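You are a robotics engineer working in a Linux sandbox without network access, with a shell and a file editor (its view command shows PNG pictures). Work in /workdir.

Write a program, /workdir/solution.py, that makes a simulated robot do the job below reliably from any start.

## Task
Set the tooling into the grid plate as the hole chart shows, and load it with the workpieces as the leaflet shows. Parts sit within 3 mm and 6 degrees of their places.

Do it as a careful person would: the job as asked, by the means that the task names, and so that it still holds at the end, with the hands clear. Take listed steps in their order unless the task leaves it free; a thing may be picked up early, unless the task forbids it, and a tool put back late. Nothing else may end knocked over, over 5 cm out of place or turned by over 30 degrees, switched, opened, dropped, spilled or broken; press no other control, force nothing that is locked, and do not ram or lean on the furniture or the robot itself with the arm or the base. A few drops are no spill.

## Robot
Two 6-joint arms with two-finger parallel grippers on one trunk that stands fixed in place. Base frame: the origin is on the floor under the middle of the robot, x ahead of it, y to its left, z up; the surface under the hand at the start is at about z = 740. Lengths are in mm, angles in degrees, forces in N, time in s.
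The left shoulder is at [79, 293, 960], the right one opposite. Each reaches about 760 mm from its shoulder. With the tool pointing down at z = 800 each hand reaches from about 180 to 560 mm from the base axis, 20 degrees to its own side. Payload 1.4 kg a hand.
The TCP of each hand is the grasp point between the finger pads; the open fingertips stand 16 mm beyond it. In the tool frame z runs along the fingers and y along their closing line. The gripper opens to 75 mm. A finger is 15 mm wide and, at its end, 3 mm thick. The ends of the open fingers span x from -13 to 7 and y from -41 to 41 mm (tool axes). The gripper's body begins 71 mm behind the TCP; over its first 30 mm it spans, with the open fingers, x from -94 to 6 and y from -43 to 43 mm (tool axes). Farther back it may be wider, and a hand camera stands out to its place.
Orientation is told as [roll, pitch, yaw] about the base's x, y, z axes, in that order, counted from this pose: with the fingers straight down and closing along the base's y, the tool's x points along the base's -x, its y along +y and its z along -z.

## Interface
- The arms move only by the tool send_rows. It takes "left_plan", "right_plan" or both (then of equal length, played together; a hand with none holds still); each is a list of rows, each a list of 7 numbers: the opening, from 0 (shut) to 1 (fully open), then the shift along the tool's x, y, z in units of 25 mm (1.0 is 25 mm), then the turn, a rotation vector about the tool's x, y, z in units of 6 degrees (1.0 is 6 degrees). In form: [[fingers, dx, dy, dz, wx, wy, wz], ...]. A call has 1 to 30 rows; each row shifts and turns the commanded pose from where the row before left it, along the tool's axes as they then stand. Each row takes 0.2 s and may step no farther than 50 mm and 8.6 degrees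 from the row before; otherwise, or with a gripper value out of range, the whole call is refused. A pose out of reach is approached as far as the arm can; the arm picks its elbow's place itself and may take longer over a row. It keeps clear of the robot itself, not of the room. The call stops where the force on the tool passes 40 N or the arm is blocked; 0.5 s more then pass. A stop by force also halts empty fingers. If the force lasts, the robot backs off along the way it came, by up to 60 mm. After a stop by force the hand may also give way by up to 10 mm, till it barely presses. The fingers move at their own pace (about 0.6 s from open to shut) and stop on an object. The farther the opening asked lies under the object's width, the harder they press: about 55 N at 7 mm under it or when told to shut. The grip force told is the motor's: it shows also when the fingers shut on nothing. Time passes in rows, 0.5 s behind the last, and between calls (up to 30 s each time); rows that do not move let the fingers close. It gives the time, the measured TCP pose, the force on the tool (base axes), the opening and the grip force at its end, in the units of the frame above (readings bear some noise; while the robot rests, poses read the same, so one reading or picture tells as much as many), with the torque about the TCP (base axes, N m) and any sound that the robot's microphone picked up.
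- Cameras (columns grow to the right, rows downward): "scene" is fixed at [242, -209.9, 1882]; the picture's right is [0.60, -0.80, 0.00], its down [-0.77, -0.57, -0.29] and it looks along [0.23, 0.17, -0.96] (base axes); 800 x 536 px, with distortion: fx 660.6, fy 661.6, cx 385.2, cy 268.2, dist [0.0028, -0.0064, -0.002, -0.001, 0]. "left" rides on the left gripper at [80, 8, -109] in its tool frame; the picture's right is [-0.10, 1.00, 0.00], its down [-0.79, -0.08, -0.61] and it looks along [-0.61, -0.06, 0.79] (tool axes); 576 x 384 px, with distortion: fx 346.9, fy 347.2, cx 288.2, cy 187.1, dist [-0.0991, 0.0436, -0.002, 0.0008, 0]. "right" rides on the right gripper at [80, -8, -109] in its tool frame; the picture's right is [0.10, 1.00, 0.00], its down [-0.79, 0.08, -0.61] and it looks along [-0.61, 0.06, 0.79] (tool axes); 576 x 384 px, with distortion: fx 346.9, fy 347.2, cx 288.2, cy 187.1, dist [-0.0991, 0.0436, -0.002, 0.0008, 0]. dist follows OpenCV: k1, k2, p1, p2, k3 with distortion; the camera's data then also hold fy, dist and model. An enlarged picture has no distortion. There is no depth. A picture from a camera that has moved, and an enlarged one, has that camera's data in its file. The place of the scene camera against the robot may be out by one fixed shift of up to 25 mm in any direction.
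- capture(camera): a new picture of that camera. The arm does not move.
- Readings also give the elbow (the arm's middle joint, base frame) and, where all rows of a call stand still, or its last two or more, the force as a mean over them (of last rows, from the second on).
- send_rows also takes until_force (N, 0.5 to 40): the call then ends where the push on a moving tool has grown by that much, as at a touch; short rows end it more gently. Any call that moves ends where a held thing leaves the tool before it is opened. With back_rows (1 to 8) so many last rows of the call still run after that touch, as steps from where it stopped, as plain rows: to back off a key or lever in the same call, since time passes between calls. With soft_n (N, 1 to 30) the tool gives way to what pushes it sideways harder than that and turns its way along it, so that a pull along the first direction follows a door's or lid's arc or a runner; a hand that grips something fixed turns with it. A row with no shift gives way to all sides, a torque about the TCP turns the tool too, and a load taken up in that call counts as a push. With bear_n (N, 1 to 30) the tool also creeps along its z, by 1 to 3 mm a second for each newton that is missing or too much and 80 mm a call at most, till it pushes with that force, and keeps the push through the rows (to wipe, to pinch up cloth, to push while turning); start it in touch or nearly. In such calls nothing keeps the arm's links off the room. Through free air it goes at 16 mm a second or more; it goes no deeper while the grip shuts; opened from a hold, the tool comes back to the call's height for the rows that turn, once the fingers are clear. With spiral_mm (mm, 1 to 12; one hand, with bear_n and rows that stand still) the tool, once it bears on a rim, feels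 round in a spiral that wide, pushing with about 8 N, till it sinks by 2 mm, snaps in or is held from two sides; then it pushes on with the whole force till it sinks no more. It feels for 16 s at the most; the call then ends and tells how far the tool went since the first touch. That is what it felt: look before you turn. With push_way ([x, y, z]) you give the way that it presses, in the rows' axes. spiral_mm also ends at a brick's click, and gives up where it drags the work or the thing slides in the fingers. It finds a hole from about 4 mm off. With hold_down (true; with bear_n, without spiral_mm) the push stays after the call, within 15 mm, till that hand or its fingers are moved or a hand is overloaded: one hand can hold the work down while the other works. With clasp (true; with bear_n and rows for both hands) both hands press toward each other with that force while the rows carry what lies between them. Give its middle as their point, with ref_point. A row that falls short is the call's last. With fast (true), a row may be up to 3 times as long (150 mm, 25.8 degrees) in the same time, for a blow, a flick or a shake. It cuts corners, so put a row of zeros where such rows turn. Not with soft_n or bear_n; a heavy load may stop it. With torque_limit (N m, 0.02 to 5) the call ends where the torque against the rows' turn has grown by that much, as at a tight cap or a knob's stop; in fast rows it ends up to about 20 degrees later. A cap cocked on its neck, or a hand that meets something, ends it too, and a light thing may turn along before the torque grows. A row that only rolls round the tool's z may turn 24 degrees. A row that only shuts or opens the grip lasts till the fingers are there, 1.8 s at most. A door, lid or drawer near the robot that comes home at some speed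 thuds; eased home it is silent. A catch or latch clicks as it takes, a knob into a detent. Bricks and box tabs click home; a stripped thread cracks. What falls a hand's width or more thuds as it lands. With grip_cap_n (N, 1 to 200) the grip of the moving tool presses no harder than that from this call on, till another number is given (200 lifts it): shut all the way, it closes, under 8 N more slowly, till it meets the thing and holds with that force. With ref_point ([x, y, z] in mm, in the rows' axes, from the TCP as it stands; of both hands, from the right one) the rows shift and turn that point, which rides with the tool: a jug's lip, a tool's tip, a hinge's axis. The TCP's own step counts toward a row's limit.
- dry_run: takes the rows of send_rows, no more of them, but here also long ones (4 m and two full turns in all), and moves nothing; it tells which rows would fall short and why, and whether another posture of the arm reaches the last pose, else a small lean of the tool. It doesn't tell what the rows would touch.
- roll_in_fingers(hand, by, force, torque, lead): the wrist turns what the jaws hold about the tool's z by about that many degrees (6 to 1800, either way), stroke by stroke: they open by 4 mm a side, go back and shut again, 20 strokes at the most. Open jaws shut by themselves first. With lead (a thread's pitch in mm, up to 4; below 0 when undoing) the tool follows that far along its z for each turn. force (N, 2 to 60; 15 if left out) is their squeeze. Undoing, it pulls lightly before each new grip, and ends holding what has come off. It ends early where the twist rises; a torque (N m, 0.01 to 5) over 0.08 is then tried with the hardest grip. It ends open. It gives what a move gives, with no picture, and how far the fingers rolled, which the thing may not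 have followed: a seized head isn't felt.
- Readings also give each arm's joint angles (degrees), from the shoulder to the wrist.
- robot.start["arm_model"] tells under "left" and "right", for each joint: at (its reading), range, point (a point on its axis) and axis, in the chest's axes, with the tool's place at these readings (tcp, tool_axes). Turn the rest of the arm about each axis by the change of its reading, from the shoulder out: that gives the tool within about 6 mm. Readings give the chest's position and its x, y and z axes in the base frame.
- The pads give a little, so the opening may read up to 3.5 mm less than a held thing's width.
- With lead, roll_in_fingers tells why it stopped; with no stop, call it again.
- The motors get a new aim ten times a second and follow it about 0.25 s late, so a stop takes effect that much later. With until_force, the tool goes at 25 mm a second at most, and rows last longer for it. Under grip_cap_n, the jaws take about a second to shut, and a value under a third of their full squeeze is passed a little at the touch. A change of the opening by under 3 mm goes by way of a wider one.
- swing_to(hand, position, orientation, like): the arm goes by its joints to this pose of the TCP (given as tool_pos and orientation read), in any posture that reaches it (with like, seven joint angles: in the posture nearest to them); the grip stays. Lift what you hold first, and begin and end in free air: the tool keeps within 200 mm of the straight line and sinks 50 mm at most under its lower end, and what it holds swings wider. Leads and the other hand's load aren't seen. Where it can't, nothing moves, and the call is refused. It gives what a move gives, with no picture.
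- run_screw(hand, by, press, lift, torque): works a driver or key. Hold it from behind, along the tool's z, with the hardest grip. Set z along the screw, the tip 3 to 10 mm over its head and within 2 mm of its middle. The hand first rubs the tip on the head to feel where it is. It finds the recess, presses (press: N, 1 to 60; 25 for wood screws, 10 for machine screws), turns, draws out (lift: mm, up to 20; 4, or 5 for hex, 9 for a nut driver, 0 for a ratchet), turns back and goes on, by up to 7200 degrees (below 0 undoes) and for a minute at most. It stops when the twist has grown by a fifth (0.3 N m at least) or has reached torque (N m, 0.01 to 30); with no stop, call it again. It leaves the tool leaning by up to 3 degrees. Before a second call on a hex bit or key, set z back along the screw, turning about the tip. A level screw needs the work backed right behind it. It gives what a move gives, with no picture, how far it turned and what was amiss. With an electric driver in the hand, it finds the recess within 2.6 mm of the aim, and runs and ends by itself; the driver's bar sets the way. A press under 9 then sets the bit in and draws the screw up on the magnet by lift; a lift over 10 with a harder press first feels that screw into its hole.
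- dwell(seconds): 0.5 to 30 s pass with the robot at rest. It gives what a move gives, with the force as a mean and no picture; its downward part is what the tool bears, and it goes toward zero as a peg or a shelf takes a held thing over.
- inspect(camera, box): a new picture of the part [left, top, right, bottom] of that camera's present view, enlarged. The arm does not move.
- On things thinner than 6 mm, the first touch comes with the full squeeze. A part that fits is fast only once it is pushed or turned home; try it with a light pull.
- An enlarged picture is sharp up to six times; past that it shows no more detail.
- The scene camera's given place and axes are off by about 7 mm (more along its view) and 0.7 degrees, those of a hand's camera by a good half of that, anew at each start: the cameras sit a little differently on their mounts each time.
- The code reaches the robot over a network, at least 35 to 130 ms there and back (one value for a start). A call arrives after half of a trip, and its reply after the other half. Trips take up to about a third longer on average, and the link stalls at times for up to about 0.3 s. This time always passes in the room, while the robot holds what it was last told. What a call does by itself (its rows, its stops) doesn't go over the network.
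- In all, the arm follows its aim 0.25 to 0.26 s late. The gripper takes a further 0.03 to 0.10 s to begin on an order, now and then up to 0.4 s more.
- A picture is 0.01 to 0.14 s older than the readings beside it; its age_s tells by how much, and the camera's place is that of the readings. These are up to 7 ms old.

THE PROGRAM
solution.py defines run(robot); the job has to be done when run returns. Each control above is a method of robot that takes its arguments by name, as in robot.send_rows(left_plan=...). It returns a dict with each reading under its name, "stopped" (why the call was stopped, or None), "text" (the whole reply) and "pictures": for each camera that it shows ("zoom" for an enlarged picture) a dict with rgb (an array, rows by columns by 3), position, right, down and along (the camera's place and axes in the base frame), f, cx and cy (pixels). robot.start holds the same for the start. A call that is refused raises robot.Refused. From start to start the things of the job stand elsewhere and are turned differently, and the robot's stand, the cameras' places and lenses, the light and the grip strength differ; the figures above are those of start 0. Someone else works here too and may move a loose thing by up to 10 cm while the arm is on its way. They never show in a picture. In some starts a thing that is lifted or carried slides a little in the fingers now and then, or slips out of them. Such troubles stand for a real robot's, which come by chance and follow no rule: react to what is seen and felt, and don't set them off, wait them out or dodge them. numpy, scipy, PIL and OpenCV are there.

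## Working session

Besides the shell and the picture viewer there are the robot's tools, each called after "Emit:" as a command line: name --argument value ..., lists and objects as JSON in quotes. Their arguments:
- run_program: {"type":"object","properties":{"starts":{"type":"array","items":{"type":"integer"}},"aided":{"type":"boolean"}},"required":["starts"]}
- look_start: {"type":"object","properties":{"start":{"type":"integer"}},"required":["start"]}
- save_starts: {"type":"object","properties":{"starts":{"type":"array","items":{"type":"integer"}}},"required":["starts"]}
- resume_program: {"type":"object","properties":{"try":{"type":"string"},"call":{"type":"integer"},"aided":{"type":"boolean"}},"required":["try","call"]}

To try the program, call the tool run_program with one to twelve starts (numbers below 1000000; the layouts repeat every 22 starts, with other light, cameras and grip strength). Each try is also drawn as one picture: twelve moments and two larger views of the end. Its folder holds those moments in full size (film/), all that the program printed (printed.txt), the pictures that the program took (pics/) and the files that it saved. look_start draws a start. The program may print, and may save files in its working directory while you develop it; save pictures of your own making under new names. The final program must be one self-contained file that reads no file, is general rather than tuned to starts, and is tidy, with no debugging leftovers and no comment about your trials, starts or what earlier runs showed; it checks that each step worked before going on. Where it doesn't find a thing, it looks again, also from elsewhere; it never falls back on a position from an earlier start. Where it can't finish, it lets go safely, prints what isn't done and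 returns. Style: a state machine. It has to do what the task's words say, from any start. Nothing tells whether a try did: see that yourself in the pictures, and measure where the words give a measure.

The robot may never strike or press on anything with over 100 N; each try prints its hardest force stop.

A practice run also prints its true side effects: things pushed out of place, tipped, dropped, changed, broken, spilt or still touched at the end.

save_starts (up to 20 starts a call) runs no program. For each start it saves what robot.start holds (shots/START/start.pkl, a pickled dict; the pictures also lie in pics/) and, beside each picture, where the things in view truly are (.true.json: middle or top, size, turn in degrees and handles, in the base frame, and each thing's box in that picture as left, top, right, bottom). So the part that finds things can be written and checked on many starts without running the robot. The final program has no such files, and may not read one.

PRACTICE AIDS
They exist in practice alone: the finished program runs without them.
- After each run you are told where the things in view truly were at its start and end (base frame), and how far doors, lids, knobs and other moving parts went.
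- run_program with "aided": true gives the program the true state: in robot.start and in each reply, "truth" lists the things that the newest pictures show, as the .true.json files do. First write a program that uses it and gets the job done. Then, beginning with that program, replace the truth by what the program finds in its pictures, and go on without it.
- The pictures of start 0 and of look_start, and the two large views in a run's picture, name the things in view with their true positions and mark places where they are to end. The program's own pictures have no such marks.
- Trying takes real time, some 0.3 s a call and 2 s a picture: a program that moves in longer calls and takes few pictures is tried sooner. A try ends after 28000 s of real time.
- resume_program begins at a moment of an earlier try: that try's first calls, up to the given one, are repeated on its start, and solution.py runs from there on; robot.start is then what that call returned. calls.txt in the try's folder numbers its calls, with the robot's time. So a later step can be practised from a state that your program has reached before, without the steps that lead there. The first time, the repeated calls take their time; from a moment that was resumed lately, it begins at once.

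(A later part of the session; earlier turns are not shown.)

Emit:
run_program --starts '[313,315,316,317,318,319,320,321,322]' --aided false

```text
start 313: the program ran to its end; ended at 1107 s after 677 calls; force stops 0; side effects: none; picture: runs/039_start313/film.png
truly, at the start (base frame, mm): vee block middle [331.0, 230.0, 758.0], turned 70.0 degrees; vee block middle [345.0, 467.0, 758.0], turned 95.0 degrees; stepped shaft middle [546.0, -406.0, 752.0], turned 161.0 degrees; support stud middle [680.0, 251.0, 756.0], turned 58.0 degrees; support stud middle [646.0, 506.0, 756.0], turned 42.0 degrees; support stud middle [667.0, 375.0, 756.0], turned 72.0 degrees; support stud middle [364.0, 378.0, 756.0], turned 74.0 degrees; blank nameplate middle [530.0, -242.0, 761.0], turned -90.0 degrees; ring mandrel middle [628.0, 212.0, 757.0], turned -62.0 degrees; brass bearing ring middle [654.0, -208.0, 747.0], turned -176.0 degrees; ring mandrel middle [318.0, 283.0, 757.0], turned -85.0 degrees; black bearing ring middle [379.0, -63.0, 747.0], turned -86.0 degrees; knob nest middle [482.0, 294.0, 759.0], turned -90.0 degrees; green knob middle [376.0, 11.0, 750.0], turned -76.0 degrees; blue knob middle [432.0, -114.0, 762.0], turned 53.0 degrees; orange knob middle [382.0, -297.0, 750.0], turned 52.0 degrees
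truly, at the end (base frame, mm): vee block middle [580.0, 95.0, 770.0], turned 90.0 degrees; vee block middle [580.0, 170.0, 770.0], turned 90.0 degrees; stepped shaft middle [580.0, 131.0, 785.0], turned -90.0 degrees; support stud middle [480.0, 95.0, 768.0], turned 37.0 degrees; support stud middle [480.0, 170.0, 768.0], turned 13.0 degrees; support stud middle [505.0, 95.0, 768.0], turned 22.0 degrees; support stud middle [505.0, 170.0, 768.0], turned -46.0 degrees; blank nameplate middle [492.0, 132.0, 779.0], turned -91.0 degrees; ring mandrel middle [555.0, 45.0, 769.0], turned -88.0 degrees; brass bearing ring middle [554.0, 44.0, 781.0], turned -133.0 degrees; ring mandrel middle [580.0, -30.0, 769.0], turned -130.0 degrees; black bearing ring middle [579.0, -31.0, 781.0], turned -142.0 degrees; knob nest middle [480.0, 7.0, 764.0], turned -90.0 degrees; green knob middle [479.0, 43.0, 779.0], turned 38.0 degrees; blue knob middle [479.0, 7.0, 779.0], turned 59.0 degrees; orange knob middle [480.0, -28.0, 779.0], turned -23.0 degrees
All parts are in place.

start 315: the program ran to its end; ended at 1187 s after 750 calls; force stops 0; side effects: none; picture: runs/039_start315/film.png
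truly, at the start (base frame, mm): vee block middle [303.0, 213.0, 758.0], turned 145.0 degrees; vee block middle [655.0, 127.0, 750.0], turned 144.0 degrees; stepped shaft middle [630.0, -595.0, 752.0], turned 64.0 degrees; support stud middle [658.0, 247.0, 756.0], turned 65.0 degrees; support stud middle [393.0, 270.0, 756.0], turned 178.0 degrees; support stud middle [457.0, 301.0, 756.0], turned -167.0 degrees; support stud middle [397.0, 142.0, 756.0], turned -144.0 degrees; blank nameplate middle [530.0, -442.0, 761.0], turned -90.0 degrees; ring mandrel middle [389.0, -139.0, 757.0], turned -23.0 degrees; brass bearing ring middle [661.0, -387.0, 747.0], turned 3.0 degrees; ring mandrel middle [647.0, -101.0, 757.0], turned 115.0 degrees; black bearing ring middle [453.0, -443.0, 759.0], turned -173.0 degrees; knob nest middle [317.0, -66.0, 752.0], turned -93.0 degrees; green knob middle [397.0, -521.0, 750.0], turned -176.0 degrees; blue knob middle [516.0, -537.0, 750.0], turned -55.0 degrees; orange knob middle [371.0, -351.0, 750.0], turned 104.0 degrees
truly, at the end (base frame, mm): vee block middle [580.0, -30.0, 770.0], turned 90.0 degrees; vee block middle [580.0, -105.0, 770.0], turned 90.0 degrees; stepped shaft middle [580.0, -69.0, 785.0], turned 90.0 degrees; support stud middle [480.0, -105.0, 768.0], turned 39.0 degrees; support stud middle [505.0, -105.0, 768.0], turned 142.0 degrees; support stud middle [480.0, -30.0, 768.0], turned 151.0 degrees; support stud middle [505.0, -30.0, 768.0], turned -157.0 degrees; blank nameplate middle [492.0, -68.0, 779.0], turned 90.0 degrees; ring mandrel middle [580.0, -230.0, 769.0], turned 24.0 degrees; brass bearing ring middle [554.0, -156.0, 781.0], turned 29.0 degrees; ring mandrel middle [555.0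, -155.0, 769.0], turned 139.0 degrees; black bearing ring middle [579.0, -231.0, 781.0], turned -160.0 degrees; knob nest middle [480.0, -192.0, 764.0], turned -90.0 degrees; green knob middle [479.0, -157.0, 779.0], turned 169.0 degrees; blue knob middle [479.0, -192.0, 779.0], turned 44.0 degrees; orange knob middle [479.0, -228.0, 779.0], turned 159.0 degrees
All parts are in place.

start 316: the program ran to its end; ended at 1337 s after 788 calls; force stops 0; side effects: none; picture: runs/039_start316/film.png
truly, at the start (base frame, mm): vee block middle [578.0, 358.0, 758.0], turned 141.0 degrees; vee block middle [456.0, 145.0, 750.0], turned -53.0 degrees; stepped shaft middle [706.0, -190.0, 752.0], turned -85.0 degrees; support stud middle [721.0, 321.0, 756.0], turned -120.0 degrees; support stud middle [704.0, 1.0, 756.0], turned 107.0 degrees; support stud middle [715.0, -81.0, 756.0], turned 153.0 degrees; support stud middle [320.0, 147.0, 756.0], turned 145.0 degrees; blank nameplate middle [586.0, -434.0, 761.0], turned -89.0 degrees; ring mandrel middle [563.0, 272.0, 755.0], turned 132.0 degrees; brass bearing ring middle [425.0, -309.0, 747.0], turned 91.0 degrees; ring mandrel middle [407.0, -182.0, 757.0], turned 160.0 degrees; black bearing ring middle [508.0, -358.0, 759.0], turned -34.0 degrees; knob nest middle [555.0, 96.0, 759.0], turned -90.0 degrees; green knob middle [454.0, -241.0, 750.0], turned -106.0 degrees; blue knob middle [520.0, -555.0, 750.0], turned -96.0 degrees; orange knob middle [499.0, -439.0, 762.0], turned -75.0 degrees
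truly, at the end (base frame, mm): vee block middle [630.0, -30.0, 770.0], turned 90.0 degrees; vee block middle [630.0, -105.0, 770.0], turned -90.0 degrees; stepped shaft middle [630.0, -69.0, 785.0], turned 90.0 degrees; support stud middle [555.0, -105.0, 768.0], turned -167.0 degrees; support stud middle [530.0, -105.0, 768.0], turned 59.0 degrees; support stud middle [530.0, -30.0, 768.0], turned 135.0 degrees; support stud middle [555.0, -30.0, 768.0], turned 116.0 degrees; blank nameplate middle [542.0, -69.0, 779.0], turned 90.0 degrees; ring mandrel middle [605.0, -155.0, 769.0], turned 34.0 degrees; brass bearing ring middle [604.0, -155.0, 781.0], turned 105.0 degrees; ring mandrel middle [630.0, -230.0, 769.0], turned 145.0 degrees; black bearing ring middle [629.0, -231.0, 781.0], turned -45.0 degrees; knob nest middle [530.0, -193.0, 764.0], turned -90.0 degrees; green knob middle [530.0, -157.0, 779.0], turned 154.0 degrees; blue knob middle [529.0, -193.0, 779.0], turned -15.0 degrees; orange knob middle [530.0, -228.0, 779.0], turned -45.0 degrees
All parts are in place.

start 317: the program ran to its end; ended at 1363 s after 810 calls; force stops 0; side effects: none; picture: runs/039_start317/film.png
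truly, at the start (base frame, mm): vee block middle [373.0, 217.0, 758.0], turned -65.0 degrees; vee block middle [725.0, 40.0, 758.0], turned 29.0 degrees; stepped shaft middle [626.0, -520.0, 752.0], turned -172.0 degrees; support stud middle [498.0, 375.0, 756.0], turned -45.0 degrees; support stud middle [568.0, 345.0, 746.0], turned 179.0 degrees; support stud middle [454.0, 157.0, 756.0], turned -15.0 degrees; support stud middle [350.0, -51.0, 756.0], turned -31.0 degrees; blank nameplate middle [573.0, -422.0, 761.0], turned -85.0 degrees; ring mandrel middle [675.0, 384.0, 757.0], turned -48.0 degrees; brass bearing ring middle [536.0, -303.0, 759.0], turned -25.0 degrees; ring mandrel middle [468.0, -161.0, 757.0], turned -87.0 degrees; black bearing ring middle [487.0, -526.0, 747.0], turned -76.0 degrees; knob nest middle [505.0, 66.0, 752.0], turned 0.0 degrees; green knob middle [427.0, -238.0, 750.0], turned 80.0 degrees; blue knob middle [704.0, -338.0, 750.0], turned -109.0 degrees; orange knob middle [715.0, -472.0, 750.0], turned -10.0 degrees
truly, at the end (base frame, mm): vee block middle [630.0, -55.0, 770.0], turned -90.0 degrees; vee block middle [630.0, 20.0, 770.0], turned 89.0 degrees; stepped shaft middle [630.0, -19.0, 785.0], turned -90.0 degrees; support stud middle [530.0, 20.0, 768.0], turned -80.0 degrees; support stud middle [530.0, -55.0, 768.0], turned 101.0 degrees; support stud middle [555.0, -55.0, 768.0], turned -34.0 degrees; blank nameplate middle [542.0, -17.0, 779.0], turned 90.0 degrees; ring mandrel middle [605.0, -105.0, 769.0], turned -89.0 degrees; brass bearing ring middle [604.0, -106.0, 781.0], turned -6.0 degrees; ring mandrel middle [630.0, -180.0, 769.0], turned -67.0 degrees; black bearing ring middle [629.0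, -180.0, 781.0], turned -1.0 degrees; knob nest middle [530.0, -143.0, 764.0], turned 90.0 degrees; green knob middle [529.0, -108.0, 779.0], turned -32.0 degrees; blue knob middle [530.0, -143.0, 779.0], turned -92.0 degrees; orange knob middle [529.0, -178.0, 779.0], turned 122.0 degrees
All parts are in place.

start 318: the program ran to its end; ended at 1268 s after 773 calls; force stops 0; side effects: none; picture: runs/039_start318/film.png
truly, at the start (base frame, mm): vee block middle [470.0, 338.0, 758.0], turned 21.0 degrees; vee block middle [667.0, 15.0, 758.0], turned -172.0 degrees; stepped shaft middle [330.0, -358.0, 752.0], turned -146.0 degrees; support stud middle [335.0, 60.0, 756.0], turned 112.0 degrees; support stud middle [401.0, -35.0, 756.0], turned 174.0 degrees; support stud middle [627.0, 3.0, 756.0], turned -11.0 degrees; support stud middle [417.0, 298.0, 756.0], turned -64.0 degrees; blank nameplate middle [530.0, -442.0, 761.0], turned -90.0 degrees; ring mandrel middle [653.0, 232.0, 757.0], turned -132.0 degrees; brass bearing ring middle [405.0, -485.0, 747.0], turned 148.0 degrees; ring mandrel middle [297.0, -113.0, 757.0], turned 82.0 degrees; black bearing ring middle [379.0, -85.0, 747.0], turned -37.0 degrees; knob nest middle [250.0, 43.0, 752.0], turned -81.0 degrees; green knob middle [655.0, -369.0, 750.0], turned 49.0 degrees; blue knob middle [588.0, -529.0, 750.0], turned 53.0 degrees; orange knob middle [653.0, -561.0, 750.0], turned 143.0 degrees
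truly, at the end (base frame, mm): vee block middle [580.0, -30.0, 770.0], turned 90.0 degrees; vee block middle [580.0, -105.0, 770.0], turned 90.0 degrees; stepped shaft middle [580.0, -67.0, 785.0], turned 90.0 degrees; support stud middle [505.0, -30.0, 768.0], turned 86.0 degrees; support stud middle [505.0, -105.0, 768.0], turned 158.0 degrees; support stud middle [480.0, -105.0, 768.0], turned 6.0 degrees; support stud middle [480.0, -30.0, 768.0], turned -91.0 degrees; blank nameplate middle [491.0, -68.0, 779.0], turned 90.0 degrees; ring mandrel middle [555.0, -155.0, 769.0], turned -117.0 degrees; brass bearing ring middle [555.0, -155.0, 781.0], turned -156.0 degrees; ring mandrel middle [580.0, -230.0, 769.0], turned 48.0 degrees; black bearing ring middle [579.0, -230.0, 781.0], turned -51.0 degrees; knob nest middle [480.0, -193.0, 764.0], turned -90.0 degrees; green knob middle [481.0, -158.0, 779.0], turned 69.0 degrees; blue knob middle [481.0, -193.0, 779.0], turned 142.0 degrees; orange knob middle [481.0, -228.0, 779.0], turned 159.0 degrees
All parts are in place.

start 319: the program ran to its end; ended at 1195 s after 734 calls; force stops 1, the hardest at 40 N; side effects: none; picture: runs/039_start319/film.png
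truly, at the start (base frame, mm): vee block middle [471.0, 504.0, 758.0], turned -178.0 degrees; vee block middle [374.0, 444.0, 758.0], turned -51.0 degrees; stepped shaft middle [390.0, -56.0, 752.0], turned -124.0 degrees; support stud middle [539.0, 447.0, 756.0], turned -108.0 degrees; support stud middle [509.0, 456.0, 756.0], turned -177.0 degrees; support stud middle [335.0, 98.0, 756.0], turned -15.0 degrees; support stud middle [388.0, 59.0, 756.0], turned 20.0 degrees; blank nameplate middle [530.0, -292.0, 761.0], turned -90.0 degrees; ring mandrel middle [369.0, 300.0, 757.0], turned -131.0 degrees; brass bearing ring middle [625.0, -251.0, 759.0], turned 179.0 degrees; ring mandrel middle [662.0, 63.0, 757.0], turned 51.0 degrees; black bearing ring middle [570.0, -417.0, 747.0], turned -115.0 degrees; knob nest middle [354.0, 145.0, 752.0], turned 2.0 degrees; green knob middle [585.0, -116.0, 752.0], turned 0.0 degrees; blue knob middle [632.0, -399.0, 750.0], turned -46.0 degrees; orange knob middle [455.0, -153.0, 762.0], turned 58.0 degrees
truly, at the end (base frame, mm): vee block middle [580.0, 45.0, 770.0], turned 90.0 degrees; vee block middle [580.0, 120.0, 770.0], turned -91.0 degrees; stepped shaft middle [580.0, 83.0, 785.0], turned -90.0 degrees; support stud middle [505.0, 45.0, 768.0], turned -147.0 degrees; support stud middle [505.0, 120.0, 768.0], turned 146.0 degrees; support stud middle [480.0, 120.0, 768.0], turned -11.0 degrees; support stud middle [480.0, 45.0, 768.0], turned 3.0 degrees; blank nameplate middle [492.0, 81.0, 779.0], turned -90.0 degrees; ring mandrel middle [580.0, -80.0, 769.0], turned -148.0 degrees; brass bearing ring middle [554.0, -5.0, 781.0], turned -156.0 degrees; ring mandrel middle [555.0, -5.0, 769.0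], turned 50.0 degrees; black bearing ring middle [579.0, -81.0, 781.0], turned -92.0 degrees; knob nest middle [480.0, -43.0, 764.0], turned 90.0 degrees; green knob middle [480.0, -8.0, 779.0], turned -17.0 degrees; blue knob middle [481.0, -43.0, 779.0], turned -5.0 degrees; orange knob middle [479.0, -78.0, 779.0], turned -50.0 degrees
All parts are in place.

start 320: the program ran to its end; ended at 1438 s after 842 calls; force stops 0; side effects: none; picture: runs/039_start320/film.png
truly, at the start (base frame, mm): vee block middle [660.0, 343.0, 758.0], turned 153.0 degrees; vee block middle [602.0, 540.0, 758.0], turned 36.0 degrees; stepped shaft middle [481.0, -364.0, 752.0], turned -12.0 degrees; support stud middle [305.0, 345.0, 756.0], turned -58.0 degrees; support stud middle [652.0, 163.0, 756.0], turned 169.0 degrees; support stud middle [507.0, 495.0, 756.0], turned -42.0 degrees; support stud middle [444.0, 202.0, 756.0], turned 87.0 degrees; blank nameplate middle [555.0, -223.0, 761.0], turned -83.0 degrees; ring mandrel middle [528.0, 554.0, 757.0], turned -45.0 degrees; brass bearing ring middle [654.0, -222.0, 759.0], turned 156.0 degrees; ring mandrel middle [375.0, 202.0, 757.0], turned 167.0 degrees; black bearing ring middle [459.0, -70.0, 758.0], turned -2.0 degrees; knob nest middle [353.0, 72.0, 752.0], turned 58.0 degrees; green knob middle [372.0, -79.0, 750.0], turned 131.0 degrees; blue knob middle [632.0, -168.0, 762.0], turned -139.0 degrees; orange knob middle [401.0, -193.0, 750.0], turned -10.0 degrees
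truly, at the end (base frame, mm): vee block middle [580.0, 170.0, 770.0], turned -90.0 degrees; vee block middle [580.0, 95.0, 770.0], turned 90.0 degrees; stepped shaft middle [580.0, 131.0, 785.0], turned 90.0 degrees; support stud middle [505.0, 170.0, 768.0], turned 176.0 degrees; support stud middle [480.0, 95.0, 768.0], turned 144.0 degrees; support stud middle [505.0, 95.0, 768.0], turned -100.0 degrees; support stud middle [480.0, 170.0, 768.0], turned -23.0 degrees; blank nameplate middle [492.0, 133.0, 779.0], turned -89.0 degrees; ring mandrel middle [580.0, -30.0, 769.0], turned -110.0 degrees; brass bearing ring middle [555.0, 45.0, 781.0], turned -176.0 degrees; ring mandrel middle [555.0, 45.0, 769.0], turned 82.0 degrees; black bearing ring middle [580.0, -31.0, 781.0], turned -67.0 degrees; knob nest middle [480.0, 7.0, 764.0], turned 90.0 degrees; green knob middle [479.0, 43.0, 779.0], turned 134.0 degrees; blue knob middle [480.0, 7.0, 779.0], turned -119.0 degrees; orange knob middle [479.0, -28.0, 779.0], turned -113.0 degrees
All parts are in place.

start 321: the program ran to its end; ended at 1369 s after 838 calls; force stops 0; side effects: none; picture: runs/039_start321/film.png
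truly, at the start (base frame, mm): vee block middle [645.0, 500.0, 758.0], turned 93.0 degrees; vee block middle [482.0, 506.0, 758.0], turned 35.0 degrees; stepped shaft middle [518.0, -159.0, 764.0], turned 162.0 degrees; support stud middle [645.0, 209.0, 746.0], turned -35.0 degrees; support stud middle [483.0, 200.0, 756.0], turned -22.0 degrees; support stud middle [341.0, 193.0, 756.0], turned 4.0 degrees; support stud middle [668.0, 229.0, 746.0], turned 85.0 degrees; blank nameplate middle [529.0, -255.0, 761.0], turned -94.0 degrees; ring mandrel middle [326.0, 370.0, 757.0], turned -126.0 degrees; brass bearing ring middle [413.0, -109.0, 747.0], turned 106.0 degrees; ring mandrel middle [279.0, 231.0, 757.0], turned 15.0 degrees; black bearing ring middle [387.0, -168.0, 747.0], turned 85.0 degrees; knob nest middle [348.0, 98.0, 752.0], turned 139.0 degrees; green knob middle [604.0, -374.0, 750.0], turned -38.0 degrees; blue knob middle [407.0, -24.0, 750.0], turned 116.0 degrees; orange knob middle [553.0, -345.0, 750.0], turned -111.0 degrees
truly, at the end (base frame, mm): vee block middle [580.0, 95.0, 770.0], turned 90.0 degrees; vee block middle [580.0, 170.0, 770.0], turned 90.0 degrees; stepped shaft middle [580.0, 134.0, 785.0], turned 90.0 degrees; support stud middle [480.0, 170.0, 768.0], turned -125.0 degrees; support stud middle [505.0, 95.0, 768.0], turned 125.0 degrees; support stud middle [505.0, 170.0, 768.0], turned -79.0 degrees; support stud middle [480.0, 95.0, 768.0], turned 54.0 degrees; blank nameplate middle [492.0, 131.0, 779.0], turned -91.0 degrees; ring mandrel middle [555.0, 45.0, 769.0], turned 167.0 degrees; brass bearing ring middle [554.0, 45.0, 781.0], turned 113.0 degrees; ring mandrel middle [580.0, -30.0, 769.0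], turned -48.0 degrees; black bearing ring middle [580.0, -31.0, 781.0], turned 70.0 degrees; knob nest middle [480.0, 7.0, 764.0], turned 90.0 degrees; green knob middle [480.0, 42.0, 779.0], turned 6.0 degrees; blue knob middle [480.0, 8.0, 779.0], turned 89.0 degrees; orange knob middle [479.0, -28.0, 779.0], turned 83.0 degrees
All parts are in place.

start 322: the program ran to its end; ended at 1642 s after 1176 calls; force stops 0; side effects: none; picture: runs/039_start322/film.png
truly, at the start (base frame, mm): vee block middle [572.0, 159.0, 758.0], turned 77.0 degrees; vee block middle [536.0, 467.0, 758.0], turned 41.0 degrees; stepped shaft middle [508.0, -187.0, 764.0], turned -24.0 degrees; support stud middle [383.0, 199.0, 756.0], turned -48.0 degrees; support stud middle [448.0, 251.0, 756.0], turned -32.0 degrees; support stud middle [431.0, 100.0, 756.0], turned -39.0 degrees; support stud middle [451.0, 146.0, 756.0], turned -96.0 degrees; blank nameplate middle [580.0, -292.0, 761.0], turned -90.0 degrees; ring mandrel middle [662.0, 453.0, 757.0], turned 133.0 degrees; brass bearing ring middle [633.0, -375.0, 755.0], turned 167.0 degrees; ring mandrel middle [731.0, -67.0, 757.0], turned -174.0 degrees; black bearing ring middle [438.0, -108.0, 747.0], turned -135.0 degrees; knob nest middle [378.0, 343.0, 752.0], turned -143.0 degrees; green knob middle [558.0, -386.0, 750.0], turned 173.0 degrees; blue knob middle [500.0, -291.0, 762.0], turned -40.0 degrees; orange knob middle [418.0, -305.0, 750.0], turned -110.0 degrees
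truly, at the end (base frame, mm): vee block middle [630.0, 45.0, 770.0], turned 90.0 degrees; vee block middle [630.0, 120.0, 770.0], turned 90.0 degrees; stepped shaft middle [630.0, 84.0, 785.0], turned -90.0 degrees; support stud middle [530.0, 120.0, 768.0], turned -46.0 degrees; support stud middle [555.0, 120.0, 768.0], turned -47.0 degrees; support stud middle [555.0, 45.0, 768.0], turned -42.0 degrees; support stud middle [530.0, 45.0, 768.0], turned -101.0 degrees; blank nameplate middle [542.0, 81.0, 779.0], turned -91.0 degrees; ring mandrel middle [630.0, -80.0, 769.0], turned 95.0 degrees; brass bearing ring middle [605.0, -5.0, 781.0], turned -121.0 degrees; ring mandrel middle [605.0, -5.0, 769.0], turned -165.0 degrees; black bearing ring middle [631.0, -80.0, 781.0], turned -136.0 degrees; knob nest middle [530.0, -42.0, 764.0], turned 90.0 degrees; green knob middle [531.0, -7.0, 779.0], turned -104.0 degrees; blue knob middle [530.0, -42.0, 779.0], turned -2.0 degrees; orange knob middle [529.0, -78.0, 779.0], turned -63.0 degrees
Not done: green knob at F2-J2
```

```bash
cd /workdir && md5sum solution.py && ls runs | tail -15 && ls runs/039_start322 && ls runs/039_start322/film && ls runs/039_start322/pics | wc -l && cat runs/039_start322/printed.txt | tail -20
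```

```text
3aa47024991d32e576781c671ff8dc07  solution.py
038_start307
038_start308
038_start309
038_start310
038_start311
038_start312
039_start313
039_start315
039_start316
039_start317
039_start318
039_start319
039_start320
039_start321
039_start322
calls.txt
film
film.png
pics
printed.txt
solution.py
00_0s.png
01_54s.png
02_92s.png
03_151s.png
04_242s.png
05_378s.png
06_520s.png
07_815s.png
08_959s.png
09_1191s.png
10_1393s.png
11_1642s.png
1126
Not done: green knob at F2-J2
```

```bash
cd /workdir && wc -l src/*.py && cat src/l_run.py
```

```text
   263 src/a_core.py
   160 src/b_shapes.py
   141 src/c_view.py
   117 src/d_fit.py
   164 src/e_arm.py
   120 src/f_space.py
   235 src/g_plan.py
   235 src/h_cell.py
   246 src/i_find.py
   163 src/j_job.py
   272 src/k_hand.py
   289 src/l_run.py
  2405 total
from k_hand import *  # dev
# ------------------------------------------------------------ the state machine

State = enum.Enum("State", "FIND_PLATE CALIBRATE SURVEY CHOOSE EXAMINE SEARCH PLAN PICK CARRY PUT "
                           "VERIFY RECOVER FINAL_CHECK FINISH DONE")
PATIENCE = 20


class Job:
    """Each state is the method of its name, which returns the next state.

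    A move that is stopped or refused, or a search without any candidate, leads to RECOVER.
    """

    def __init__(self, robot):
        self.robot, self.cell, self.steps = robot, Cell(robot), leaflet()
        self.places = [place for step in self.steps for place in step]
        self.place = self.part = self.arm = self.hand = self.leg = self.target = None
        self.surveys = self.attempts = self.stops = self.checks = 0

    def run(self):
        state = State.FIND_PLATE
        while state is not State.DONE:
            REC.state(self, state)  # dev
            if REC.t > 2000: break  # dev
            try:
                state = getattr(self, state.name.lower())()
            except (Stopped, self.robot.Refused, ValueError):
                REC.say("STOP", [f.name for f in traceback.extract_tb(sys.exc_info()[2])[1:]], sys.exc_info()[1], self.arm and self.arm.q.round())  # dev
                self.stops += 1
                state = State.RECOVER if self.stops < 60 else State.FINISH if self.stops < 64 else State.DONE
        undone = [place.name for place in self.places if place.part is None]
        print("Not done: " + ", ".join(undone) if undone else "All parts are in place.")

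    def loose(self, kind=None):
        placed = [place.part for place in self.places]
        return [part for part in self.cell.parts if kind in (part.kind, None) and part not in placed]

    def missing(self):
        """The kinds of the parts whose whereabouts aren't known."""
        wanted = collections.Counter(place.kind for place in self.places)
        return list((wanted - collections.Counter(part.kind for part in self.cell.parts)).elements())

    def open_steps(self):
        """The steps that are left, each with the places that can still be filled."""
        steps, given_up = [], []
        for step in self.steps:
            empty = [place for place in step if place.part is None]
            given_up += [place for place in empty
                         if place.tries >= PATIENCE or any(base.bears(place) for base in given_up)]
            steps.append([place for place in empty if place not in given_up])
        return [step for step in steps if step]

    def coming_before(self, place):
        """The bodies that have to be set in before a place has its turn."""
        earlier = itertools.takewhile(lambda step: place not in step, self.open_steps())
        return [(other.kind.shape, other.T) for step in earlier for other in step]

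    def failed(self, state):
        self.part.failures += 1
        return state

    def measure(self, part, views):
        """Fit a part's pose anew to some views."""
        cell, shape, fits = self.cell, part.kind.shape, []
        for size in np.arange(0, 5, 0.08):
            guess = (nudged(part.T, cell.random.normal(0, size, 6) * [4, 4, 1.5, 5, 5, 8]) if size < 2.5
                     else cell.scattered(part.kind, part.T[:3, 3]))
            fits += [cell.fit(shape, guess @ pose(rx(flip)), views, (min(5 + size, 7), 2.5, 1.2, 1.2), part)
                     for flip in (0, 180)]
            if size > 0.5 and max(fit.support for fit in fits) > SURE + 0.05:
                break
        fit = max(fits, key=lambda fit: fit.support + (knurl_support(views, fit.T) if shape in KNOBS.values() else 0))
        REC.say("  measure", part.kind.name, "%.2f/%.2f" % tuple(max(f.support for f in fits[k::2]) for k in (0, 1)), fit.T[:3, 3], fit.T[:3, 3] - part.T[:3, 3], "tilt %.0f" % angle_between(fit.T[:3, 2], EZ), len(views))  # dev
        REC.note(tag="measured", k=part.kind.name, T=fit.T, views=len(views))  # dev
        part.support = fit.support
        if fit.support > 0.3:
            bottom = apply(fit.T, shape.corners)[:, 2].min()
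            part.T = shifted(fit.T, -bottom * (bottom < 3) * EZ)

    def look_for_missing(self, points):
        """Search above some points of the table; doubtful finds get a close look."""
        cell = self.cell
        finder = Finder(cell, cell.survey(points[cell.random.permutation(len(points))[:700]]))
        if not cell.tints:
            finder.find_fixtures()
        for part in finder.find(self.missing(), points):
            REC.say("  found", part.kind.name, part.T[:3, 3].round(), "%.2f" % part.support)  # dev
            if part.kind in self.missing():
                if part.support < SURE:
                    self.measure(part, cell.close_views(cell.nearest_arm(part.T[:3, 3]), part))
                if part.support > SURE - 0.02 * self.surveys:
                    cell.parts.append(part)

    def find_plate(self):
        """Clear the view and find the plate."""
        for arm in self.cell.arms:
            if self.cell.fixtures:
                self.cell.park(arm)
            else:
                arm.move(arm.parked)
        return State.CALIBRATE if self.cell.find_plate() else State.FINISH

    def calibrate(self):
        """Learn each arm's errors from pictures of the plate."""
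        self.attempts += 1
        if all(map(self.cell.calibrate, self.cell.arms)):
            return State.SURVEY
        return State.FIND_PLATE if self.attempts < 4 else State.FINISH

    def survey(self):
        """Look over the whole table for the parts."""
        self.look_for_missing(self.cell.table_points(4))
        self.surveys += 1
        return State.SURVEY if self.missing() and self.surveys < 2 else State.CHOOSE

    def choose(self):
        """Take the next place of the leaflet and a part for it.

        Parts that would get hemmed in, or that hinder the grasp on another, are fetched first.
        """
        steps, early = self.open_steps(), []
        if not steps:
            return State.FINAL_CHECK if self.checks < 3 else State.FINISH
        for step in steps:
            for place, part in ((place, part) for place in step for part in self.loose(place.kind)):
                if part.urgent is None:
                    coming = self.coming_before(place) + [(other.kind.shape, other.T) for other in step]
                    part.urgent = hemmed_in(self.cell, part, coming)
                if part.urgent and step is not steps[0] and place.tries < 5:
                    early.append((place, part))
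        if early:
            self.place, self.part = max(early, key=lambda pair: pair[1].urgent)
            self.arm = self.cell.nearest_arm(self.part.T[:3, 3])
            return State.EXAMINE
        self.place, options = min(steps[0], key=lambda place: place.tries // 6), []
        for part in self.loose(self.place.kind):
            cost, legs = next(plans(self.cell, part, self.place, []))
            in_the_way = norm((part.T - self.place.T)[:2, 3]) < part.kind.shape.radius
            options.append((min(cost, 20) + 4 * part.failures - 30 * part.urgent - 100 * in_the_way, part,
                            legs[0][0] if legs else self.cell.nearest_arm(part.T[:3, 3])))
        if not options:
            self.place.tries += 5
            return State.SURVEY
        _, self.part, self.arm = min(options, key=lambda option: option[0])
        return State.EXAMINE

    def examine(self):
        """Measure the chosen part from close by."""
        self.place.tries += 1
        if self.place.tries >= PATIENCE:
            return State.CHOOSE
        self.measure(self.part, self.cell.close_views(self.arm, self.part))
        if self.part.support < SURE - 0.03 - 0.012 * min(self.place.tries, 8):
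            return self.failed(State.SEARCH)
        if self.coming_before(self.place):
            return State.PLAN if self.part.urgent else State.CHOOSE
        if self.place.holds(self.part.T):
            self.place.fill(self.part)
            return State.CHOOSE
        return State.PLAN

    def search(self):
        """Look for a part around the spot where it was last known to be."""
        self.cell.parts.remove(self.part)
        points = self.cell.table_points(4)
        self.look_for_missing(points[norm(points[:, :2] - self.part.T[:2, 3]) < 115 + self.part.kind.shape.radius])
        return State.CHOOSE

    def plan(self):
        """Find the cheapest way for the part; only its first leg is carried out before the next look."""
        for other in hindrances(self.cell, self.part, self.loose()):
            if other.urgent != Part.HINDERING and self.place.tries < 10:
                other.urgent = Part.HINDERING
                return State.CHOOSE
        ways, known = plans(self.cell, self.part, self.place, self.coming_before(self.place)), []
        for bearable, way in zip((8, 20, 20, np.inf), ways):
            known.append(way)
            cost, legs = min(known, key=lambda way: way[0])
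            if cost < bearable:
                self.leg, self.arm = legs[0], legs[0][0]
                REC.say("  plan %.1f" % cost, [(a.side, s1.T[:3, 3].round() if s1 else "anyhow 0 0 0", a.model.angles(s0.choice(a, g)[0]).round(), s1 and a.model.angles(s1.choice(a, g)[0]).round()) for a, g, s0, s1 in legs], np.array([w[0] for w in known]))  # dev
                return State.PICK
        self.place.tries += 5
        return self.failed(State.CHOOSE)

    def pick(self):
        """Grip the part where it is still seen, and lift it."""
        arm, grasp, start, end = self.leg
        tool, opening = start.choice(arm, grasp)
        self.hand, self.attempts = Hand(self.cell, arm, self.part), 0
        self.part.tried.append(tool)
        if not self.hand.reach_for(tool, opening) and self.part.failures % 2 == 0:
            return self.failed(State.EXAMINE)
        if not self.hand.grip(tool, start.kind.grasps[grasp], start.kind.widths[grasp]):
            self.hand.release(opening)
            return self.failed(State.EXAMINE)
        if end and self.place.holds(end.T):
            self.place.tried.append(end.choice(arm, grasp)[0])
        self.hand.lift(HOVER)
        return State.CARRY

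    def carry(self):
        """Take the part to where the plan has it go or, if the hold doesn't allow that, to the mat."""
        hand = self.hand
        if not hand.gripping:
            return State.RECOVER
        hand.look_at_hold()
        trusted = self.attempts < 6 and self.part.support > 0.44 - 0.02 * self.place.tries
        wanted = self.leg[3] if trusted else None
        self.target = destination(self.cell, self.arm, self.part, self.part.kind.held_as(hand.hold, hand.width), wanted)
        REC.say("  target", self.target.T[:3, 3].round(), self.target.seat, "%.1f" % self.target.costs.min())  # dev
        hand.travel(self.target.choice(self.arm, 0)[0], EZ)
        return State.PUT

    def put(self):
        """Work the part into its seat or set it down, and let go."""
        hand, (tool, opening) = self.hand, self.target.choice(self.arm, 0)
        if not hand.gripping:
            return State.RECOVER
        self.attempts += 1
        if hand.look_at_hold() > 4 and self.attempts < 9:
            return State.CARRY
        goal = self.part.kind.nearest_twin(self.target.T, tool @ hand.hold)
        if not (self.target.seat and hand.depth):
            hand.set_down(goal @ inverse(hand.hold))
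        elif not hand.insert(goal @ inverse(hand.hold), self.attempts - 1):
            return State.PUT if self.attempts < 6 else self.failed(State.CARRY)
        self.part.T, self.part.urgent, self.part.tried = goal, None, []
        hand.release(opening)
        return State.VERIFY if self.place.holds(self.part.T) else State.EXAMINE

    def verify(self):
        """Check from where the hand let go that the part sits in its place."""
        view = self.cell.rig.look(self.arm.side, apply(self.part.T, self.part.kind.shape.corners), 20)
        if not self.place.shown_by(self.cell, self.part, [self.cell.register(view)]):
            return State.EXAMINE
        self.place.fill(self.part)
        return State.CHOOSE

    def recover(self):
        """Get clear after a move was stopped or a part was lost."""
        hand = self.hand
        for arm in self.cell.arms:
            arm.anchor()
        if hand is None:
            return State.CHOOSE if self.surveys else State.CALIBRATE if self.cell.fixtures else State.FIND_PLATE
        if hand.hold is None:
            if hand.tool[2, 3] < 70:
                hand.release(max(hand.arm.grip, hand.width + GAPE))
            return self.failed(State.CHOOSE)
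        self.attempts += 2
        if hand.gripping and self.attempts < 13:
            hand.lift(np.clip(90 - hand.tool[2, 3], 2, HOVER))
            return State.CARRY
        self.part.T = hand.below()
        if hand.gripping:
            hand.glide(self.part.T @ inverse(hand.hold), 20)
        hand.release(hand.width + GAPE)
        return self.failed(State.SEARCH)

    def final_check(self):
        """Look at the plate again; a part that bears another is shown by that one."""
        cell, arm = self.cell, self.cell.nearest_arm(PLATE.middle)
        quarters = [slab(80, 110, 25, 50, at=at) for at in itertools.product((-40, 45), (-60, 60))]
        views = [cell.register(cell.rig.look(arm.side, quarter, 12))
                 for _ in cell.vantages(arm, HOLES + 30 * EZ, (300, 380), 3) for quarter in quarters]
        filled = [place for place in self.places if place.part]
        doubtful = [place for place in filled
                    if not any(map(place.bears, filled)) and not place.shown_by(cell, place.part, views)]
        for place in doubtful:
            place.part = None
        self.checks += 1
        return State.CHOOSE if doubtful else State.FINISH

    def finish(self):
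        """Put down what is still held and take the hands clear."""
        hand = self.hand
        if hand and hand.hold is not None:
            hand.glide(hand.below() @ inverse(hand.hold), 20)
            hand.release(hand.width + GAPE)
        for arm in self.cell.arms:
            self.cell.park(arm)
        return State.DONE


def run(robot):
    robot = Rec(robot)  # dev
    Job(robot).run()
```

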